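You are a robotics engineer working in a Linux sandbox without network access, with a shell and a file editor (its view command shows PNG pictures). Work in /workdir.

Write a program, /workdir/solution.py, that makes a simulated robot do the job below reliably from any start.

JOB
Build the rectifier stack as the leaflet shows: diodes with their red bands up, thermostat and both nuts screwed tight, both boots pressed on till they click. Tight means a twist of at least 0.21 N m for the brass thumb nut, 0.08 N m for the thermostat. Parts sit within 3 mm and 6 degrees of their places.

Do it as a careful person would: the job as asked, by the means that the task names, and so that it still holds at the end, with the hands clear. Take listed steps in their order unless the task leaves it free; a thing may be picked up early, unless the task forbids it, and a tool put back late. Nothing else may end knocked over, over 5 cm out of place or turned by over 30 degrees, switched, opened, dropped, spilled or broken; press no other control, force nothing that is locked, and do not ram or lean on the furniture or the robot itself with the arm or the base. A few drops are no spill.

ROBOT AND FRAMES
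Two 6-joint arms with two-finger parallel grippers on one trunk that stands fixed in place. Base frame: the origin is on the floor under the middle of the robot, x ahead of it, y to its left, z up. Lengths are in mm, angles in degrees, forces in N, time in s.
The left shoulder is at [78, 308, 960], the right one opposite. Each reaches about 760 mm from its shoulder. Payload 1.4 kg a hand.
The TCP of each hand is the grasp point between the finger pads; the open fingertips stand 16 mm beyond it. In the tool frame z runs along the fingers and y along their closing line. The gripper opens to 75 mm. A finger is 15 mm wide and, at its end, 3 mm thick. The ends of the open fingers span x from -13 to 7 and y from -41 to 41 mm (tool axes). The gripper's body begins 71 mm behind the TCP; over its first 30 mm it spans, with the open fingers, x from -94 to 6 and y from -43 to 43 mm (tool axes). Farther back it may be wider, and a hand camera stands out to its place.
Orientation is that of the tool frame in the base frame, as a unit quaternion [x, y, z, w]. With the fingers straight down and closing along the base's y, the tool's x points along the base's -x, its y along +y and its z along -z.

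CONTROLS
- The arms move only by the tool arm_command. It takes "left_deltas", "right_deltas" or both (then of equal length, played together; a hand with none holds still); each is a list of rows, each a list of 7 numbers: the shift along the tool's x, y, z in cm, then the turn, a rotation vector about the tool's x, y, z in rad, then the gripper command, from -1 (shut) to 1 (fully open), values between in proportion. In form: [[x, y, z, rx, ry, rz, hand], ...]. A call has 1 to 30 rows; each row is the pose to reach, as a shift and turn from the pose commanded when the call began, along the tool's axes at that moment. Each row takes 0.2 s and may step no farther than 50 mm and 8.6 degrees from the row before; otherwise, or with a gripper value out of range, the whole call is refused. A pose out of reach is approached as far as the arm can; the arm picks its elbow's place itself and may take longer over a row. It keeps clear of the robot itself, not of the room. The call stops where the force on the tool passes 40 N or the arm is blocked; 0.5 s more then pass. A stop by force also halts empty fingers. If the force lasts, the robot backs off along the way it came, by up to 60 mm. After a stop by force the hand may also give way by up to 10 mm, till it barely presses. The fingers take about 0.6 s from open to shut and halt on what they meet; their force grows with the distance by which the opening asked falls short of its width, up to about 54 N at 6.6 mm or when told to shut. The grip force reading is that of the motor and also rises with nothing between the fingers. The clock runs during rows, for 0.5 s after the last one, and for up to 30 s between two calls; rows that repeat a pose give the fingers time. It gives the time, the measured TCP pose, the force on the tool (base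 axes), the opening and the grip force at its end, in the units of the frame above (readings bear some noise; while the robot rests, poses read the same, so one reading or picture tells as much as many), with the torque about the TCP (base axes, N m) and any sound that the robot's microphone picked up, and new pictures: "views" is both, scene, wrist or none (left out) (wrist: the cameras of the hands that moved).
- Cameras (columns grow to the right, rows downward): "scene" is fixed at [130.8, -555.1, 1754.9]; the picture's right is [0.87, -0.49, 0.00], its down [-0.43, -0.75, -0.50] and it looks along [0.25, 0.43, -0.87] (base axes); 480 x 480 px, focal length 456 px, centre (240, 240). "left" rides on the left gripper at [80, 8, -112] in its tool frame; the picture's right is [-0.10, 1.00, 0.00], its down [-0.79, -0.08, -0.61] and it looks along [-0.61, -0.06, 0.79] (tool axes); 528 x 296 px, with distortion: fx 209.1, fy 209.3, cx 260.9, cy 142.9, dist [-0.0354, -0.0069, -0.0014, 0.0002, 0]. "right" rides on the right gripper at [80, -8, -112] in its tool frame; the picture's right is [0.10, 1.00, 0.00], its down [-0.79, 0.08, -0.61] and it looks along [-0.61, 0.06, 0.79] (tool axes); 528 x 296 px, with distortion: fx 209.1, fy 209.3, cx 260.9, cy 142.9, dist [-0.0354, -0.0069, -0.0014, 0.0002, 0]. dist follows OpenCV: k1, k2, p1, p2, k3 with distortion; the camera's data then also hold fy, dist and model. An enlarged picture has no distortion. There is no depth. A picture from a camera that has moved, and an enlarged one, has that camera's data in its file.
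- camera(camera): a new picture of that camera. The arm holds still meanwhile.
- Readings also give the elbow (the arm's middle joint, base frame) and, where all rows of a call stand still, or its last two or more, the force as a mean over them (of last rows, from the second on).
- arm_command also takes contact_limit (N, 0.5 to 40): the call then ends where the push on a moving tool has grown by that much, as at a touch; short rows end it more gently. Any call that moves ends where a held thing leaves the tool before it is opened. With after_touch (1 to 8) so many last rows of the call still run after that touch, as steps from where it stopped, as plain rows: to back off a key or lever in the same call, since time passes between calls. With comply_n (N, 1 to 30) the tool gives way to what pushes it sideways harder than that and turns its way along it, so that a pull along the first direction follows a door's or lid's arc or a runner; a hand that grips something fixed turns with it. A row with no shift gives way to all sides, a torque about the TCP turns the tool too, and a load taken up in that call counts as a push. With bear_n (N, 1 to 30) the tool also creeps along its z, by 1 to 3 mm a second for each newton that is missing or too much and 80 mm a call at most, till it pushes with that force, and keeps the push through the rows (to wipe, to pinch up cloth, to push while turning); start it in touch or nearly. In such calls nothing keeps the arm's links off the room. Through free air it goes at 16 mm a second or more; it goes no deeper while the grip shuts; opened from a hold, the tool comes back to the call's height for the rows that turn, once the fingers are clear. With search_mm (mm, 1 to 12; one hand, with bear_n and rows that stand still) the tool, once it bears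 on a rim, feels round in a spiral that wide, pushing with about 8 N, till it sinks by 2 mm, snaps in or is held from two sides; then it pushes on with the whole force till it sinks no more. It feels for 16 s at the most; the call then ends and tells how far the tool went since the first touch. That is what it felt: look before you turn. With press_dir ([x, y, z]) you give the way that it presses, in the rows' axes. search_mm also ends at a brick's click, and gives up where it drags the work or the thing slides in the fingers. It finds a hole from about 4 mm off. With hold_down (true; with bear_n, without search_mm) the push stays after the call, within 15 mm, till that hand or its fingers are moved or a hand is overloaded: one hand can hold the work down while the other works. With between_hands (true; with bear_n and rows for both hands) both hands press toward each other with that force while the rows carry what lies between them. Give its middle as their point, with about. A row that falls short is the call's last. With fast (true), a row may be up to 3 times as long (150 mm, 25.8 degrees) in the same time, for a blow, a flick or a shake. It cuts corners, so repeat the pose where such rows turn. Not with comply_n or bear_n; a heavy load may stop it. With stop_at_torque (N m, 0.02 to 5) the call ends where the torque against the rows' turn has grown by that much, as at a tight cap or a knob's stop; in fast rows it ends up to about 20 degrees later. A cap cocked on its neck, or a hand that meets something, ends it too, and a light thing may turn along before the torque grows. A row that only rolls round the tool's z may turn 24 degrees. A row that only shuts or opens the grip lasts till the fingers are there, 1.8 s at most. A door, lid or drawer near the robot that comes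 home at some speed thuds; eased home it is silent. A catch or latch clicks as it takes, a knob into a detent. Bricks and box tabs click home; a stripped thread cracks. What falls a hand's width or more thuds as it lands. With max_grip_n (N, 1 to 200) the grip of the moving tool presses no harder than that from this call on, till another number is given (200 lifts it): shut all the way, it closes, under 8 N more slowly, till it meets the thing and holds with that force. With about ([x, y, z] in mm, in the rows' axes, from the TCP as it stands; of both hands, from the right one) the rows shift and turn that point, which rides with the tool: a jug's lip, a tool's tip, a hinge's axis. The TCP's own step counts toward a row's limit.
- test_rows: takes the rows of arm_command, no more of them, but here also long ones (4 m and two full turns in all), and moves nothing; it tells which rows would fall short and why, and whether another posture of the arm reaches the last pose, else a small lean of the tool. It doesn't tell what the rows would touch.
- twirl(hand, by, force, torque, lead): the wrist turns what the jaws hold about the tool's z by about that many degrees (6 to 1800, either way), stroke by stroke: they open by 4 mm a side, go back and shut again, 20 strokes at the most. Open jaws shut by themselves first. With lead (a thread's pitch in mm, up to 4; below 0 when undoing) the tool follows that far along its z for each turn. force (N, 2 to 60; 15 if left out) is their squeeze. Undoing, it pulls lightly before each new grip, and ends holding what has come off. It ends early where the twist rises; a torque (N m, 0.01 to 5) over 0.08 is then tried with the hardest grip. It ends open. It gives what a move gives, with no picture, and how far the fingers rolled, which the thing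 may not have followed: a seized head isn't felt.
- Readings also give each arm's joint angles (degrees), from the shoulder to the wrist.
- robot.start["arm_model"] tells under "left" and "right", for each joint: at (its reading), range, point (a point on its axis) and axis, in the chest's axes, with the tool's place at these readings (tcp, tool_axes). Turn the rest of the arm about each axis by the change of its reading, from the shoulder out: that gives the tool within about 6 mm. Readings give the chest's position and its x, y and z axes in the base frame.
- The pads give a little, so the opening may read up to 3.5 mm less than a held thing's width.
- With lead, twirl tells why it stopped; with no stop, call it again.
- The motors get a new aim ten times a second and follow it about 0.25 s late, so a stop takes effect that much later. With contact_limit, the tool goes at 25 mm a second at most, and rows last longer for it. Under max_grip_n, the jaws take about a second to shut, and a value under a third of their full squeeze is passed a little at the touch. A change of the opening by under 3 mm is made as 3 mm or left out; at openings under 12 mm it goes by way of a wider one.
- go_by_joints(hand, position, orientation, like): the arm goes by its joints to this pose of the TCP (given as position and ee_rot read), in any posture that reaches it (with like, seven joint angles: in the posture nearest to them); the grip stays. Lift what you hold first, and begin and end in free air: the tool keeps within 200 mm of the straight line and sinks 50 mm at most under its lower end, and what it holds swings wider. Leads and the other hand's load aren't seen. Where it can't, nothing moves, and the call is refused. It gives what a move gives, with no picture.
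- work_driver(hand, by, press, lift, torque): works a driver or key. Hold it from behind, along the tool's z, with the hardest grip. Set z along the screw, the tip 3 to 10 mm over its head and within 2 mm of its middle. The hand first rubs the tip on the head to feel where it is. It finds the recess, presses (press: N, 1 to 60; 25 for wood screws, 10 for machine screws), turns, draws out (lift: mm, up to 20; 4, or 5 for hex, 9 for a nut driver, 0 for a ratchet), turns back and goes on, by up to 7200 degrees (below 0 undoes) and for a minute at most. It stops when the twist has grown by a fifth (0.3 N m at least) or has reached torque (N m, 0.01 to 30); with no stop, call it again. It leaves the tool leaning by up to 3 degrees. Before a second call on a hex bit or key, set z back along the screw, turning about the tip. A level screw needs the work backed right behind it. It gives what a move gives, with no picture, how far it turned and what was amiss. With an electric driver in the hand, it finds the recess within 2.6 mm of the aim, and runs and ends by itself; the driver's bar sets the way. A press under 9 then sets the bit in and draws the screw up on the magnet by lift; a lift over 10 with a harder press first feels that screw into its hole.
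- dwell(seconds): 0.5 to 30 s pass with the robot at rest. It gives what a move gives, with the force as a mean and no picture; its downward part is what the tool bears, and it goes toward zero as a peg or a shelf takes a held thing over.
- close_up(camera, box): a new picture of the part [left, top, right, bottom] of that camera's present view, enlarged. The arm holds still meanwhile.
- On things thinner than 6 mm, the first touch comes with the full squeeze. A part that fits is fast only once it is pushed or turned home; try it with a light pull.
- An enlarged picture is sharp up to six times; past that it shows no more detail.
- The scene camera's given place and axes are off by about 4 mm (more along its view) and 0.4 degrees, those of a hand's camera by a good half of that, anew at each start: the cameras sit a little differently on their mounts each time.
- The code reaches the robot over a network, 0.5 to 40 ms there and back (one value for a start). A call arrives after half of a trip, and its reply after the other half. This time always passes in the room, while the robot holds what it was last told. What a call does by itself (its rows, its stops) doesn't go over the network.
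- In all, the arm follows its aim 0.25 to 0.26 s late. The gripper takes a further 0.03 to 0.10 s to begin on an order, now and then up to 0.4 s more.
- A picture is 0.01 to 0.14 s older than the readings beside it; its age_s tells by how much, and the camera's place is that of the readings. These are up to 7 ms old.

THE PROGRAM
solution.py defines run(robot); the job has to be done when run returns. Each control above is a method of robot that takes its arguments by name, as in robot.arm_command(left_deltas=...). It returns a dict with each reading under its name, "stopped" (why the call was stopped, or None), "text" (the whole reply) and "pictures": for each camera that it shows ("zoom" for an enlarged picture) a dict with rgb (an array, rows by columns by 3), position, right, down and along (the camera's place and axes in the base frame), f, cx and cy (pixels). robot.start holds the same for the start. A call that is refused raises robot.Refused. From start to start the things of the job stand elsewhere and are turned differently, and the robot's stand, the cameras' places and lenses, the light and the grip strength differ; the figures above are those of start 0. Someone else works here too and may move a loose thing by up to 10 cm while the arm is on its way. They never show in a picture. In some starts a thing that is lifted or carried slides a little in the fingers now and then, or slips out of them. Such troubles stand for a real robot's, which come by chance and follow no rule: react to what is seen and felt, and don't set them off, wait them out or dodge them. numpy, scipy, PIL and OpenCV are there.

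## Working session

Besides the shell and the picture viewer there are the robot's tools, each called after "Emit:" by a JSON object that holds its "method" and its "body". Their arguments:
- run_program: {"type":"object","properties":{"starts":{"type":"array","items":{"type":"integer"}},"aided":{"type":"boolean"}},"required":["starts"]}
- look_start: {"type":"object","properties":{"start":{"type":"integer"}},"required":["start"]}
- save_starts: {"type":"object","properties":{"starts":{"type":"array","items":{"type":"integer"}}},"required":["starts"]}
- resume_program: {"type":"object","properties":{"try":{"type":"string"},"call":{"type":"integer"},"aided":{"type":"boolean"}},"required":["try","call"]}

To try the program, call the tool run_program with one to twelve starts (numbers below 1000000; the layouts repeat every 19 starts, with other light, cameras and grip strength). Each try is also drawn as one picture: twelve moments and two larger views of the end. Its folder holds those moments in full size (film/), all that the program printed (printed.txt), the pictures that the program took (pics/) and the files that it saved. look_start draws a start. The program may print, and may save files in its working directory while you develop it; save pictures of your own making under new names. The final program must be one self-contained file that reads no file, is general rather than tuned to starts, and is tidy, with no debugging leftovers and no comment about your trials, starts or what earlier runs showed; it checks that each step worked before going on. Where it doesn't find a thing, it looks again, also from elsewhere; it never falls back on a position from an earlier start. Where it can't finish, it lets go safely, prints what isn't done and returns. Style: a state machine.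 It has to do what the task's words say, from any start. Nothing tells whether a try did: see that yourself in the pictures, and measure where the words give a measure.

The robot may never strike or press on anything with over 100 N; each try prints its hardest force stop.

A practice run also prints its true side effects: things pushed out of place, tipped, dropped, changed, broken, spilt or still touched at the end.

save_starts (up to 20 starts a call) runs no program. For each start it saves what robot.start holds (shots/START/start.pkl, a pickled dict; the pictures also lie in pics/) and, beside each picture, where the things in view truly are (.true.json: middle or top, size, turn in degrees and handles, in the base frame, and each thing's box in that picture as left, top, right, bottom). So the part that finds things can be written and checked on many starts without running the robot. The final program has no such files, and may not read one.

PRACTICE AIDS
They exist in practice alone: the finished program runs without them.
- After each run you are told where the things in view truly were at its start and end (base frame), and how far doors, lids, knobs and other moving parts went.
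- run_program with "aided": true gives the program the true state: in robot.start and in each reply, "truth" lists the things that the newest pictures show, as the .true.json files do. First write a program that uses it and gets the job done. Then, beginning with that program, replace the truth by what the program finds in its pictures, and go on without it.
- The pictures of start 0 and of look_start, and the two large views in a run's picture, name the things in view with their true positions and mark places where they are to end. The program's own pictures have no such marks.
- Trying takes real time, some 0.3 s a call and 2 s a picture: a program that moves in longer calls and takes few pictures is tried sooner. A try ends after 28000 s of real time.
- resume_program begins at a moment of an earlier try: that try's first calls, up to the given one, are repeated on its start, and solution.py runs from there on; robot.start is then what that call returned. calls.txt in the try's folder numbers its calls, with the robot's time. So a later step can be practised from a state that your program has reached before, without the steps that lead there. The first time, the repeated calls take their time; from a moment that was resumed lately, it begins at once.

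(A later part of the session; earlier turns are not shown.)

```bash
cd /workdir/dev; cat job.py
```

```text
# --------------------------------------------------------- the state machine

MATES = {DIODE: LOCATOR, BLUE_BOOT: LOWER_BAR, RED_BOOT: UPPER_BAR}
SLEEVE_TOP = PLATE_Z + 36
BASE_CORNERS = np.r_[grid((-120, 120), (-70, 70), 0), grid((-120, 120), (-70, 70), PLATE_Z), grid((-STUD_X, STUD_X), (0,), STUD_TOP)]
STUD_GRIP = Grip(7.6, 9, round_grip(3.8, PLATE_Z + 27, 8).poses)
SCREW_GRIP_N = {THERMOSTAT: 40, NUT: 200}
TIGHT_NM = {THERMOSTAT: 0.16, NUT: 0.28}


class State(Enum):
    FIND_BASE = auto()
    CALIBRATE = auto()
    SURVEY = auto()
    SITE_BASE = auto()
    TOW = auto()
    CHOOSE_PART = auto()
    PLAN = auto()
    INSPECT = auto()
    GRASP = auto()
    DRAG = auto()
    CARRY = auto()
    SET_DOWN = auto()
    ALIGN = auto()
    INSERT = auto()
    SCREW = auto()
    PRESS = auto()
    VERIFY = auto()
    RECOVER = auto()
    FINISH = auto()
    DONE = auto()


class Trouble(Exception):
    """Something went other than planned, and the state at hand can't mend it."""


def turned(T, centre, degrees):
    return twist(T, np.r_[0, 0, 0, 0, 0, np.radians(degrees)], centre)


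def ledges(kind, place):
    """The heights above its place at which a part can be caught on its way down."""
    return [entry_rise(kind, place)] + ([SLEEVE_TOP - place[2, 3]] if kind.radius is None else [])


class Job:
    """The state machine: each state is the method of its name, which gives the next state."""

    def __init__(self, robot):
        self.robot = robot
        self.arms = [Arm(robot, hand) for hand in SIDE]
        self.scene = Scene()
        self.rng = np.random.default_rng(1)
        self.steps = list(STEPS)
        self.tries = Counter()
        self.views, self.sweeps = [], 0
        self.sited, self.pull, self.tow_way = False, None, []
        self.part = self.move = self.seated = self.trouble = None
        self.banned, self.ledges = [], []

    def run(self, state=State.FIND_BASE):
        while state is not State.DONE:
            state = self.step(state)

    def step(self, state):
        try:
            return getattr(self, state.name.lower())()
        except (Trouble, self.robot.Refused) as trouble:
            self.trouble = str(trouble)
            return State.DONE if state is State.FINISH else State.RECOVER

    def again(self, what, limit):
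        """Count a try at something within the step at hand; False once there have been too many."""
        self.tries[what] += 1
        return self.tries[what] <= limit

    @property
    def arm(self):
        return self.move.arm

    @property
    def place(self):
        return self.steps[0][1]

    # ---- moving

    def travel(self, arm, tool):
        for other in self.arms:
            if other is not arm and apart(other.aim, polar_pose(other.hand, 72, 260, 1000))[0] > 30:
                self.park(other)
        self.follow_route(arm, tool)

    def follow_route(self, arm, tool):
        arm.anchor()
        stopped = arm.run(self.scene.route(arm, tool, None if arm.hold is None else self.part))
        if stopped:
            raise Trouble(stopped)
        arm.anchor()

    def park(self, arm):
        tool = polar_pose(arm.hand, 72, 260, 1000)
        if arm.tool[2, 3] < 930 and self.scene.things:
            self.follow_route(arm, tool)
        else:
            arm.swing(tool)

    def let_go(self, arm, opening, height=HOVER):
        arm.grip(opening)
        arm.hold = None
        arm.rise(height)
        arm.anchor()

    # ---- looking

    def sweep(self):
        """Views of the whole table, each time from somewhat other places."""
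        views, by = [], (0, 11, -7)[self.sweeps % 3]
        self.sweeps += 1
        for arm in self.arms:
            self.park(arm)
        for arm in self.arms:
            arm.opening = 0
            for tool in ([polar_pose(arm.hand, a + by, 250, 1000) for a in (50, 20, -10, -40)]
                         + [polar_pose(arm.hand, a + by, 425, 960, 7) for a in (-44, -22, 0, 22, 44)]):
                arm.swing(tool)
                views.append(arm.picture(grow=4))
            self.park(arm)
        return views

    def look_at(self, arm, part):
        """Fit a part near where it is taken to lie; True if it shows there."""
        view, others = arm.picture(part.corners, margin=16), self.scene.others(part)
        sigma = (3, 3, 2, 2, 2, 2) if part.kind.radius is None else (3, 3, 1.5, 1 + 4 * part.lying, 1 + 4 * part.lying, 10)
        turns = (0, 30, -30, 180) if part.lying else (0,)
        fit = max((locate([view], part.kind.shape, turned(part.T, part.middle, a), sigma, part.middle, others, 30) for a in turns),
                  key=lambda f: f.merit)
        T = settled(part.kind, fit.T)
        if max(fit.merit, 0) * colour_score([view], part.look, T, others) < 0.42 ** 2:
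            return False
        part.T = T
        return True

    def look_round(self, arm, part):
        """Search the table round the place where a part was; True if it is found again."""
        views, middle = [arm.picture()], part.middle
        azimuth = np.degrees(np.arctan2(*(middle - arm_base(arm.hand))[1::-1])) * arm.side
        radius = np.linalg.norm((middle - arm_base(arm.hand))[:2])
        arm.opening = 0
        for by in (-14, 14):
            self.travel(arm, polar_pose(arm.hand, np.clip(azimuth + by, -55, 70), np.clip(radius - 110, 240, 450), 930, 7))
            views.append(arm.picture(grow=4))
        known = [thing for thing in self.scene.things if thing is not part]
        found = find_things(views, {part.kind: 1}, known, middle[:2] - 170, middle[:2] + 170)
        if found:
            part.T = found[0].T
        return bool(found)

    def look_in_hand(self, view):
        """Fit the held part in the tool's frame; True if it shows between the fingers."""
        arm, shape = self.arm, self.part.kind.shape
        seen = copy.copy(view)
        seen.T = inv(arm.model.fingers)
        pads = np.array([0, 0, 10.0])
        fit = locate([seen], shape, arm.hold, (1.5, 1, 1.5, 2, 3, 2), pads, reach=14)
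        if fit.merit < 0.55:
            rolls = (0, -10, 10, -20, 20) if self.part.kind.radius is None else (0,)
            starts = [twist(arm.hold, np.radians([0, 0, 0, roll, 0, 0]), pads) for roll in rolls[1:]] + [
                twist(arm.hold, np.radians([0, 0, 0, 0, pitch, 0]), pads) for pitch in (0, -12, 12, -25, 25)]
            wide = max((locate([seen], shape, T, (4, 2, 4, 5, 8, 3), pads, reach=45) for T in starts), key=lambda f: f.merit)
            fit = wide if wide.merit > fit.merit + 0.08 else fit
        if fit.merit > 0.3:
            arm.hold = fit.T
        self.part.T = view.T @ arm.model.fingers @ arm.hold
        return fit.merit > 0.3

    def look_at_base(self, views, focus):
        """The base's pose as these views show it, most exact at a point of it. The scene's base follows."""
        base, others = self.scene.base, self.scene.others(self.scene.base)
        pivot = apply(base.T, focus)
        fit = locate(views, BASE.shape, base.T, (2.5, 2.5, 2, 0.4, 0.4, 0.8), pivot, others, 10)
        if fit.merit < 0.5:
            loose = [(thing.kind.shape, thing.T) for thing in self.scene.loose]
            wide = locate(views, BASE.shape, base.T, (30, 30, 2, 0.4, 0.4, 10), pivot, loose, 90, (0, -4, 4, -9, 9, -15, 15))
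            fit = max(fit, wide, key=lambda f: f.merit)
        if fit.merit < 0.3:
            raise Trouble('the lower heat sink is not where it was')
        self.scene.move_base(levelled(fit.T, focus))
        return fit.T

    # ---- states: getting to know the table

    def find_base(self):
        self.views = self.sweep()
        T = find_base(self.views)
        if T is None:
            return State.FIND_BASE if self.again('find base', 2) else self.give_up('the lower heat sink was not found')
        self.scene.things = [Thing(BASE, T)]
        return State.CALIBRATE

    def calibrate(self):
        calibration = Calibration({arm.hand: arm.model for arm in self.arms}, self.scene.base.T)
        for arm in self.arms:
            options, good = base_view_poses(arm, calibration.base, self.rng), 0
            for _ in range(min(len(options), 14)):
                tool, _ = options.pop(int(np.argmax([calibration.gain(arm.hand, T, noise) for T, noise in options])))
                arm.swing(tool)
                doubt, top = calibration.doubt(arm.hand, arm.read()), calibration.top()
                view = arm.picture(apply(calibration.base, BASE_CORNERS), margin=10 + 2 * doubt[:3].max(), grow=4)
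                reach = np.clip(2.5 * min(doubt[:3].max(), 25) * view.f / np.linalg.norm(view.eye - top), 6, 80)
                fit = locate([view], BASE.shape, calibration.base, np.minimum(2 * doubt, np.repeat([40, 8], 3)), top,
                             reach=reach, turns=(0,) if doubt[5] < 1 else (-6, -3, 0, 3, 6))
                self.views.append(view)
                if fit.share > 0.6:
                    calibration.add(arm.hand, view, fit)
                    good += 1
                if good == 9:
                    break
            if good < 4:
                self.park(arm)
                return State.FIND_BASE if self.again('find base', 2) else self.give_up('the cameras could not be calibrated')
            self.measure_fingers(arm)
            self.park(arm)
        self.scene.base.T = calibration.base
        for view in self.views:
            view.T, view.colours = view.arm.model.camera(view.read), {}
        for arm in self.arms:
            arm.balance = white_balance([view for view in self.views if view.arm is arm], calibration.base)
        return State.SURVEY

    def measure_fingers(self, arm):
        """Where the fingertips are in the camera's frame."""
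        arm.swing(polar_pose(arm.hand, 0, 300, 940, -10))
        shapes = {}
        for opening in (70, 20):
            gap = arm.grip(opening)
            view = arm.picture(apply(arm.tool, [(6, -45, 16), (6, 45, 16), (6, 0, -15)]))
            view.T, view.blocked[:] = arm.model.mount, False
            shapes[view] = finger_shape(gap)
        fit = locate(list(shapes), shapes, np.eye(4), (3, 3, 3, 0.2, 0.2, 0.2), np.array([6, 0, 10.0]), reach=24)
        if fit.share > 0.35:
            arm.model.fingers = inv(arm.model.mount) @ fit.T @ pose(None, (-0.9, 0, 2.3))

    def survey(self):
        scene = self.scene
        views, self.views = self.views or self.sweep(), []
        scene.things = [thing for thing in scene.things if thing not in scene.loose]
        if self.sweeps > 1:
            self.look_at_base(best_views(views, apply(scene.base.T, BASE_CORNERS), (), 3), (0, 0, PLATE_Z))
        wanted = {kind: kind.count - len(scene.of(kind)) for kind in LOOSE_KINDS}
        scene.things += find_things(views, wanted, list(scene.things), MAP_LOW, MAP_HIGH)
        scene.add_washer_rest()
        scene.map_mat(views)
        return State.SITE_BASE

    # ---- states: bringing the base within easy reach

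    def site_base(self):
        if not self.sited and self.again('site', 12):
            self.pull, self.tow_way, in_the_way = plan_tow(self.scene, self.arms)
            if in_the_way:
                self.part, self.banned = in_the_way[0], []
                return State.PLAN
            if self.pull:
                return State.TOW
        if not self.sited:
            self.sited, self.tow_way = True, []
            self.tries.clear()
        return State.CHOOSE_PART

    def tow(self):
        scene, (side, shift) = self.scene, self.pull
        stud = np.array([side * STUD_X, 0, 0])
        tools = shifted((spins(NUT)[:, None] @ STUD_GRIP.poses).reshape(-1, 4, 4), apply(scene.base.T, stud))
        after = copy.copy(scene)
        after.things = [thing for thing in scene.things if thing.kind is not BASE] + [Thing(BASE, towed(scene.base.T, side, shift)[-1])]
        costs = [scene.hand_cost(arm, tools, STUD_GRIP.opening, [], 50) + after.hand_cost(arm, shifted(tools, shift), STUD_GRIP.opening, [], 50)
                 for arm in self.arms]
        k, g = np.unravel_index(np.argmin(costs), np.shape(costs))
        if not np.isfinite(costs[k][g]):
            self.tries['site'] = 99
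            return State.SITE_BASE
        arm, tool = self.arms[k], tools[g]
        arm.opening = STUD_GRIP.opening
        self.travel(arm, shifted(tool, 50 * UP))
        before = apply(scene.base.T, stud)
        error = apply(self.look_at_base([arm.picture()], stud + STUD_TOP * UP), stud) - before
        if np.linalg.norm(error) > 15:
            return State.SURVEY
        tool = shifted(tool, error)
        if arm.line(tool, 10):
            raise Trouble('the hand met something on its way to a stud')
        if abs(arm.grip(0, max_grip_n=30) - STUD_GRIP.width) < 3:
            arm.line(shifted(tool, shift + 6 * unit(shift)), 8)
            arm.line(shifted(arm.aim, -4 * unit(shift)), 4)
            scene.move_base(towed(scene.base.T, side, (arm.tool[:3, 3] - tool[:3, 3]) * (1, 1, 0))[-1])
        self.let_go(arm, STUD_GRIP.opening, 50)
        self.travel(arm, self.overview(arm, apply(scene.base.T, [0, 0, 0])))
        self.look_at_base([arm.picture()], stud + PLATE_Z * UP)
        return State.SITE_BASE

    def overview(self, arm, point):
        """A high tool pose from which the camera sees the table round a point."""
        away = (point - arm_base(arm.hand))[:2]
        azimuth = np.degrees(np.arctan2(away[1], away[0])) * arm.side
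        return polar_pose(arm.hand, np.clip(azimuth, -55, 70), np.clip(np.linalg.norm(away) - 20, 240, 450), 930, 0)

    # ---- states: fetching a part

    def choose_part(self):
        if not self.steps:
            return State.FINISH
        kind, place = self.steps[0]
        goal = self.scene.base.T @ place
        options = sorted((thing for thing in self.scene.of(kind) if not thing.built),
                         key=lambda thing: np.linalg.norm(thing.T[:2, 3] - goal[:2, 3]))
        if not options:
            return State.SURVEY if self.again('survey', 3) else self.give_up('no %s was found' % kind.name)
        self.part, self.banned = options[self.tries['no way'] % len(options)], []
        return State.PLAN

    def plan(self):
        scene, part = self.scene, self.part
        if not self.again('plan', 14 if self.sited else 40):
            return self.give_up('the %s could not be brought to its place' % part.kind.name)
        if self.sited:
            self.move = plan_move(scene, self.arms, part, scene.base.T @ self.place,
                                  entry_rise(part.kind, self.place) + 14, banned=self.banned)
        else:
            self.move = plan_move(scene, self.arms, part, None, keep_clear=[Thing(BASE, T) for T in self.tow_way], banned=self.banned)
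        if self.move:
            return State.INSPECT
        if not self.sited:
            self.tries['site'] = 99
            return State.SITE_BASE
        if not self.again('no way', 3):
            return self.give_up('no grasp was found for the %s' % part.kind.name)
        others = [thing for thing in scene.of(part.kind) if not thing.built]
        return State.CHOOSE_PART if self.tries['no way'] % len(others) else State.SURVEY

    def inspect(self):
        arm, move, part = self.arm, self.move, self.part
        arm.opening = move.grip.opening
        self.travel(arm, shifted(move.tool, HOVER * UP))
        before = Thing(part.kind, part.T)
        if not self.look_at(arm, part):
            if not self.again('lost', 4):
                return self.give_up('the %s could not be made out' % part.kind.name)
            self.banned.append(move.tool)
            return State.PLAN if self.look_round(arm, part) else State.SURVEY
        if part.kind.radius and not part.lying:
            tool = shifted(move.tool, part.middle - before.middle)
        else:
            tool = part.T @ inv(before.T) @ move.tool
        distance, angle = apart(tool, move.tool)
        if distance > 12 or angle > 25 or np.isinf(self.scene.hand_cost(arm, tool[None], move.grip.opening, [part], 30)[0]):
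            return State.PLAN
        move.tool = tool
        return State.GRASP

    def grasp(self):
        arm, move, part = self.arm, self.move, self.part
        stopped = arm.line(shifted(move.tool, 4 * UP), 10)
        if not stopped:
            stopped = arm.settle(shifted(move.tool, 4 * UP), within=0.8, tries=1) > 5 or arm.line(arm.toward(move.tool), 4)
        error = apply(inv(move.tool), arm.tool[:3, 3])
        if stopped or np.linalg.norm(error) > 3.5 or not self.fits_grip(arm.grip(0, max_grip_n=30 if part.kind.radius else 200)):
            self.banned.append(move.tool)
            self.let_go(arm, move.grip.opening)
            return State.PLAN
        arm.hold = shifted(inv(move.tool) @ part.T, -error * (1, 0, 1))
        if move.purpose == 'drag':
            return State.DRAG
        stopped = arm.rise(30, 8)
        if stopped or not self.fits_grip(arm.gap):
            raise Trouble('the %s did not come up' % part.kind.name)
        return State.CARRY

    def fits_grip(self, gap):
        return -5 < gap - self.move.grip.width < 3.5

    def drag(self):
        arm, move, part = self.arm, self.move, self.part
        shift = (move.target[:3, 3] - part.T[:3, 3]) * (1, 1, 0)
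        start = arm.tool
        arm.line(shifted(arm.aim, shift + UP), 6)
        part.T = shifted(part.T, (arm.tool[:3, 3] - start[:3, 3]) * (1, 1, 0))
        self.let_go(arm, move.grip.opening)
        self.banned = []
        return State.PLAN if self.look_round(arm, part) else State.SURVEY

    def carry(self):
        arm, move, part = self.arm, self.move, self.part
        self.look_in_hand(arm.picture(Thing(part.kind, arm.tool @ arm.hold).corners, margin=10))
        if move.purpose != 'build':
            return State.SET_DOWN
        rise = entry_rise(part.kind, self.place)
        tool, cost = self.best_spin(self.scene.base.T @ self.place, rise + 14)
        if np.isinf(cost):
            move.target = None
            return State.SET_DOWN
        self.travel(arm, shifted(tool, (rise + 12) * UP))
        self.ledges = ledges(part.kind, self.place)
        return State.ALIGN

    def best_spin(self, target, lift, near=None):
        """Of the tool poses that have the held part at a target, the best or the nearest to another, and its cost."""
        arm, part = self.arm, self.part
        tools = target @ spins(part.kind) @ inv(arm.hold)
        if near is not None and part.kind.radius:
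            centre = target[:3, 3]
            angles = np.arange(0, 360, 1.0)
            best = min(angles, key=lambda a: apart(target @ pose(rot_z(np.radians(a))) @ inv(arm.hold), near)[1])
            tools = (target @ pose(rot_z(np.radians(best))) @ inv(arm.hold))[None]
        elif near is not None:
            tools = min(tools, key=lambda T: apart(T, near)[1])[None]
        costs = self.scene.hand_cost(arm, shifted(tools, (self.move.grip.sink + 1.5) * UP), self.move.grip.opening, [part], lift,
                                     EASY_LEAN.get(part.kind, 20) if self.move.purpose == 'build' else 28)
        return tools[costs.argmin()], costs.min()

    def release_height(self, tool):
        """How far above a tool pose the fingers keep off what is below them."""
        balls = hand_balls(self.arm.hand, self.move.grip.width + 4)
        heights = np.arange(0, 12, 0.5)
        pts = apply(tool, balls[:, :3]) + heights[:, None, None] * UP
        return heights[np.argmax(self.scene.clearance(pts, balls[:, 3], [self.part]).min(1) > -0.3)]

    def set_down(self):
        arm, move, part = self.arm, self.move, self.part
        tool, cost = (None, np.inf) if move.target is None else self.best_spin(move.target, 30)
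        if np.isinf(cost):
            poses, prices = relay_poses(self.scene, part, [Thing(BASE, T) for T in self.tow_way])
            options = [(*self.best_spin(T, 30), price + np.linalg.norm(T[:2, 3] - (400, arm.tool[1, 3])) / 100)
                       for T, price in zip(poses, prices)]
            tool, cost, _ = min(options, key=lambda option: option[1] + option[2], default=(None, np.inf, 0))
        if np.isinf(cost):
            raise Trouble('there is no room to put down the %s' % part.kind.name)
        target = tool @ arm.hold
        self.travel(arm, shifted(tool, 30 * UP))
        self.look_in_hand(arm.picture(Thing(part.kind, arm.tool @ arm.hold).corners, margin=10))
        tool = self.best_spin(target, 30, tool)[0]
        tool = shifted(tool, self.release_height(tool) * UP)
        arm.line(shifted(tool, 4 * UP), 10)
        arm.line(shifted(arm.aim, (tool[2, 3] - arm.tool[2, 3] - 0.7) * UP), 2.5)
        part.T = settled(part.kind, target)
        self.let_go(arm, move.grip.opening)
        self.banned = []
        if not self.look_at(arm, part) and not self.look_round(arm, part):
            return State.SURVEY
        return State.PLAN if self.sited else State.SITE_BASE

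    # ---- states: building it in

    def align(self):
        """Look at the held part and at what it goes on, and bring it just above the next ledge."""
        arm, part, place, scene = self.arm, self.part, self.place, self.scene
        if not self.fits_grip(arm.gap):
            raise Trouble('the %s slipped out' % part.kind.name)
        ledge = self.ledges[0]
        entry = place[:3, 3] + ledge * UP
        part.T = arm.tool @ arm.hold
        wide = arm.picture()
        close = arm.picture(np.r_[part.corners, apply(scene.base.T, [entry, entry - min(ledge, 25) * UP])], margin=7)
        self.look_in_hand(close)
        frame = self.look_at_base([wide, close], entry)
        if part.kind in MATES:
            mate = scene.of(MATES[part.kind])[0]
            fit = refine([close, wide], mate.kind.shape, frame @ mate.place, (0.8, 0.8, 0.5, 0.3, 0.3, 0.4), apply(frame, entry),
                         scene.others(mate))
            frame = fit.T @ inv(mate.place) if fit.share > 0.4 else frame
        self.seated = self.best_spin(frame @ place, ledge, arm.tool)[0]
        above = shifted(self.seated, (ledge + 3) * UP)
        distance, angle = apart(arm.tool, shifted(above, (arm.tool[2, 3] - above[2, 3]) * UP))
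        if (distance > 9 or angle > 6) and self.again('align', 5):
            arm.line(arm.toward(shifted(above, 9 * UP)), 8)
            return State.ALIGN
        arm.line(arm.toward(above), 5)
        arm.settle(above, apply(arm.hold, grid((0,) if part.kind.radius else (-STUD_X, STUD_X), (0,), 0)), tries=3)
        return State.INSERT

    def height(self):
        """How far the hand is above where it has the part in its place."""
        return self.arm.tool[2, 3] - self.seated[2, 3]

    def insert(self):
        """Take the part past the next ledge, and from the last one down to its place."""
        arm, part = self.arm, self.part
        ledge, end = self.ledges[0], self.release_height(self.seated)
        free = shifted(arm.aim, -self.height() * UP)
        depth = ledge - 4.5 if part.kind in EASY_LEAN else max(ledge - 5, end - 1)
        arm.line(shifted(free, depth * UP), 2.5)
        if self.height() > ledge - 2.2:
            self.wiggle(shifted(free, self.height() * UP))
            arm.line(shifted(free, depth * UP), 2.5)
        if self.height() > ledge - 2.2:
            arm.line(shifted(free, (ledge + 8) * UP), 5)
            if not self.again('insert', 6):
                raise Trouble('the %s does not go on' % part.kind.name)
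            return State.ALIGN
        self.ledges.pop(0)
        if self.ledges:
            arm.line(shifted(free, (self.ledges[0] + 6) * UP), 8)
            return State.ALIGN
        if part.kind in EASY_LEAN:
            return State.SCREW if part.kind in TIGHT_NM else State.PRESS
        arm.line(shifted(free, end * UP), 6)
        return State.VERIFY

    def wiggle(self, touching):
        """Feel for the way in: circle and twist from the aim at which the part just touches, with a growing push."""
        arm = self.arm
        centre, k = (touching @ arm.hold)[:3, 3], np.arange(28)
        twists = (self.part.kind.radius is None) * (0.5 + k / 25) * np.sin(1.45 * k)
        shifts = np.c_[(1 + k / 12) * np.cos(0.9 * k), (1 + k / 12) * np.sin(0.9 * k), -0.3 - k / 16]
        tools = [shifted(turned(touching, centre, a), d) for a, d in zip(twists, shifts)] + [shifted(touching, -2 * UP)]
        arm.play([arm.model.command(T) for T in tools])

    def screw(self):
        arm, part, scene = self.arm, self.part, self.scene
        centre, opening = (self.seated @ arm.hold)[:3, 3], self.move.grip.width + 9
        angles = np.arange(-240, 241, 5)
        tools = np.array([turned(self.seated, centre, a) for a in angles])
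        free = np.isfinite(scene.hand_cost(arm, shifted(tools, UP), opening, [part], 0)) & (arm.model.slack(tools) > 8)
        low = high = len(angles) // 2
        while low > 0 and free[low - 1]:
            low -= 1
        while high < len(angles) - 1 and free[high + 1]:
            high += 1
        spare = max(angles[high] - angles[low] - 150, 0) / 2
        first, last = angles[high] - spare, angles[low] + spare
        height, now, tight = self.height(), 0, 0
        for count in range(int(7000 / max(first - last, 30))):
            height = max(height - 1.5, 0)
            start = now if count == 0 and now - last > 40 else first
            self.stroke(shifted(self.seated, height * UP), centre, now, start, last, opening)
            now = last
            tight = tight + 1 if abs(arm.torque[2]) > TIGHT_NM[part.kind] else 0
            if tight == 2:
                return State.VERIFY
        raise Trouble('the %s does not get tight' % part.kind.name)

    def stroke(self, tool, centre, now, first, last, opening):
        """Open, go back from one angle to the first, shut, and turn to the last."""
        arm, rows = self.arm, []

        def sweep(a, b, step):
            return [arm.model.command(turned(tool, centre, angle)) for angle in np.linspace(a, b, int(abs(a - b) / step) + 2)[1:]]

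        if now != first:
            back = [arm.commanded] + sweep(now, first, 22)
            rows = [(T, opening) for T in back + back[-1:] * 2] + [(back[-1], 0)] * 2
        forth = sweep(first, last, 15)
        rows += [(T, 0) for T in forth + forth[-1:] * 2]
        commands, openings = zip(*rows)
        arm.play(commands, openings, fast=True, max_grip_n=SCREW_GRIP_N[self.part.kind])

    def press(self):
        arm = self.arm
        arm.grip(0, max_grip_n=200)
        free = shifted(arm.aim, -self.height() * UP)
        for height in (3, -2, -5, -8, -11):
            arm.line(shifted(free, height * UP), 3)
            if arm.heard('snap') or self.height() - height > 10:
                break
        arm.line(shifted(free, self.height() * UP), 4)
        return State.VERIFY

    def verify(self):
        arm, part, scene = self.arm, self.part, self.scene
        self.let_go(arm, self.move.grip.width + 9, max(entry_rise(part.kind, self.place) - self.height(), 30))
        part.place, part.built = self.place, True
        part.T = scene.base.T @ part.place
        wide, close = arm.picture(), arm.picture(part.corners, margin=12)
        frame = self.look_at_base([wide, close], self.place[:3, 3])
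        fit = locate([close], part.kind.shape, frame @ self.place, (0.8, 0.8, 5, 2, 2, 0.5), None, scene.others(part), 20)
        self.check = (fit.merit, (inv(frame) @ fit.T)[:3, 3] - self.place[:3, 3], np.degrees(np.arccos(min(frame[:3, 2] @ fit.T[:3, 2], 1))))
        self.steps.pop(0)
        self.tries.clear()
        return State.CHOOSE_PART

    # ---- states: trouble, and the end

    def give_up(self, reason):
        self.trouble = reason
        return State.FINISH

    def recover(self):
        if not self.again('recover', 4):
            return State.FINISH
        for arm in self.arms:
            if arm.hold is not None and self.fits_grip(arm.gap):
                arm.rise(30)
                self.move.target, self.move.purpose = None, 'relay'
                return State.SET_DOWN
            if arm.tool[2, 3] < 900:
                self.let_go(arm, max(arm.gap, arm.opening), 50)
            arm.hold = None
        return State.SURVEY

    def finish(self):
        if self.steps:
            print('Stopped: %s.' % self.trouble)
            print('Not done: ' + ', '.join(kind.name for kind, _ in self.steps))
        else:
            print('The rectifier stack is built.')
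        for arm in self.arms:
            self.park(arm)
        return State.DONE


def run(robot):
    Job(robot).run()
```

```bash
cd /workdir/dev; cat arm.py
```

```text
# ------------------------------------------------------------------ an arm


class Trouble(Exception):
    """Something went other than planned, and the state at hand can't mend it."""


class Arm:
    """One arm. Its methods take true poses of the fingers."""

    def __init__(self, robot, hand):
        self.robot, self.hand, self.side = robot, hand, SIDE[hand]
        self.model = ArmModel(hand)
        self.reply = robot.start
        self.commanded = self.read()
        self.opening = self.gap
        self.adrift = False
        self.hold = None
        self.lags = []
        self.lens = robot.start['pictures'][hand]
        self.balance = np.ones(3, np.float32)

    def read(self):
        R = Rotation.from_quat(self.reply[self.hand + '_ee_rot']).as_matrix()
        return pose(R, self.reply[self.hand + '_position'])

    @property
    def gap(self):
        return float(self.reply[self.hand + '_finger_gap'])

    @property
    def force(self):
        return np.array(self.reply[self.hand + '_force'], float)

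    @property
    def torque(self):
        return np.array(self.reply[self.hand + '_wrist_torque'], float)

    @property
    def tool(self):
        return self.model.tool(self.read())

    @property
    def aim(self):
        return self.model.tool(self.commanded)

    def play(self, commands, openings=None, **options):
        """One call with these poses (as the motors read them); gives why it stopped, if it did."""
        openings = [self.opening] * len(commands) if openings is None else openings
        back = inv(self.commanded)
        rows = []
        for T, opening in zip(commands, openings):
            D = back @ T
            grip = np.clip(2 * opening / FULL_GAP - 1, -1, 1)
            rows.append([float(v) for v in (*D[:3, 3] / 10, *rotvec(D[:3, :3]), grip)])
        self.reply = self.robot.arm_command(**{self.hand + '_deltas': rows}, **options)
        self.opening = openings[-1]
        stopped, short = self.reply['stopped'], 'out of reach' in self.reply['text']
        if short and max(np.divide(apart(self.read(), commands[-1]), (9, 4))) > 1:
            stopped = stopped or 'the pose is out of reach'
        self.commanded = self.read() if stopped else commands[-1]
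        self.adrift |= bool(stopped or short)
        if stopped and 'left the tool' in stopped:
            raise Trouble('a part slipped out of the fingers')
        return stopped

    def anchor(self):
        """In free air, set the command anew where a call has shifted it by an unknown amount."""
        if self.adrift:
            T = self.read()
            try:
                self.reply = self.robot.go_by_joints(hand=self.hand, position=T[:3, 3].tolist(),
                                                     orientation=Rotation.from_matrix(T[:3, :3]).as_quat().tolist(),
                                                     like=list(self.reply[self.hand + '_joint angles']))
            except self.robot.Refused:
                return
            self.commanded, self.adrift = T, False

    def heard(self, sound):
        return any(line.startswith('heard') and sound in line for line in self.reply['text'].split('\n'))

    def run(self, commands, **options):
        """Play any number of rows, split where they step too far."""
        rows, last = [], self.commanded
        for T in commands:
            d, a = apart(last, T)
            pieces = int(max(np.ceil(d / 48), np.ceil(a / 8.3), 1))
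            rows += [blend(last, T, (k + 1) / pieces) for k in range(pieces)]
            last = T
        while rows:
            count = next((k for k, T in enumerate(rows[:30]) if apart(self.commanded, T)[1] > 160), 30)
            stopped = self.play(rows[:count], **options)
            if stopped:
                return stopped
            rows = rows[count:]
        return None

    def rows(self, tools, step):
        """Commands that pass through the tool poses at an even pace, easing in and out."""
        cost = np.cumsum([0] + [max(d / step, a / min(7.0, step / 2), 1e-6) for d, a in map(apart, tools, tools[1:])])
        n = int(np.ceil(cost[-1]))
        marks = np.linspace(0, 1, n + 1)[1:] if n < 3 else np.r_[0.4, np.linspace(1.2, n - 0.2, n), n + 0.6, n + 1] / (n + 1)
        places = np.minimum(np.interp(marks * cost[-1], cost, np.arange(len(tools))), len(tools) - 1 - 1e-9)
        return [self.model.command(blend(tools[int(k)], tools[int(k) + 1], k % 1)) for k in places]

    def arc(self, tool, count=16):
        """The tool poses on the way to a pose when each joint turns evenly."""
        q0, q1 = solve_arm(self.hand, self.commanded)[0], solve_arm(self.hand, self.model.command(tool))[0]
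        return np.array([self.model.tool(arm_chain(self.hand, q)[2]) for q in np.linspace(q0, q1, count)[:-1]] + [tool])

    def swing(self, tool, step=40.0):
        self.anchor()
        return self.run(self.rows(self.arc(tool), step))

    def line(self, tool, step=20.0, **options):
        """Go straight to a pose."""
        return self.run(self.rows([self.aim, tool], step), **options)

    def rise(self, height, step=12.0):
        """Go straight up, or down for a height below zero."""
        return self.line(shifted(self.aim, height * UP), step)

    def note_lag(self):
        """In free air, note how far the fingers have come to rest from their aim."""
        tool, aim = self.tool, self.aim
        self.lags = self.lags[-3:] + [np.r_[tool[:3, 3] - aim[:3, 3], rotvec(tool[:3, :3] @ aim[:3, :3].T)]]

    def toward(self, tool):
        """The aim that puts the fingers at a pose if they trail it as they have lately."""
        return twist(tool, -np.mean(self.lags, 0), tool[:3, 3])

    def grip(self, opening, **options):
        """Move the fingers and wait for them."""
        self.play([self.commanded] * 3, [opening] * 3, **options)
        return self.gap

    def picture(self, points=None, margin=12.0, grow=1.5):
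        """A view enlarged to the given points and a margin (mm) round them; else of all above the gripper."""
        height, width = self.lens['rgb'].shape[:2]
        centre, f = np.array([self.lens['cx'], self.lens['cy']]), self.lens['f']
        low, high = centre + f * np.array([-0.93, -0.68]), centre + f * np.array([0.93, 0.36])
        if points is not None:
            c = apply(inv(self.model.camera(self.read())), points)
            depth = np.maximum(c[:, 2:], 30)
            xy = np.clip(c[:, :2] / depth, -1.3, 1.3)
            px = centre + f * xy * (1 + self.lens['dist'][0] * (xy ** 2).sum(1, keepdims=True))
            low, high = (np.clip(v, 0, (width, centre[1] + 0.4 * f)) for v in
                         ((px - f * margin / depth).min(0), (px + f * margin / depth).max(0)))
        size = np.array([width, height], float)
        half = size * np.clip(((high - low) / size).max(), 1 / 5.5, 1) / 2
        middle = np.clip((low + high) / 2, half, size - half)
        box = [float(v) for v in (*(middle - half), *(middle + half))]
        shot = self.robot.close_up(camera=self.hand, box=box)['pictures']['zoom']
        u, _, vt = np.linalg.svd(np.c_[shot['right'], shot['down'], shot['along']])
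        read = pose(u @ vt, shot['position']) @ inv(self.model.mount)
        view = View(shot, self.model.camera(read))
        view.read, view.arm = read, self
        view.blocked = hand_mask(view, view.T @ self.model.fingers, self.gap, grow)
        return view


def polar_pose(hand, azimuth, radius, z, lean=0.0, turn=0.0):
    """A tool pose by its bearing (degrees, outward positive) and distance from the arm's axis."""
    a = np.radians(azimuth) * SIDE[hand]
    p = arm_base(hand) + radius * np.array([np.cos(a), np.sin(a), 0])
    return pose(tool_rot(a + np.radians(turn), np.radians(lean)), (p[0], p[1], z))
```

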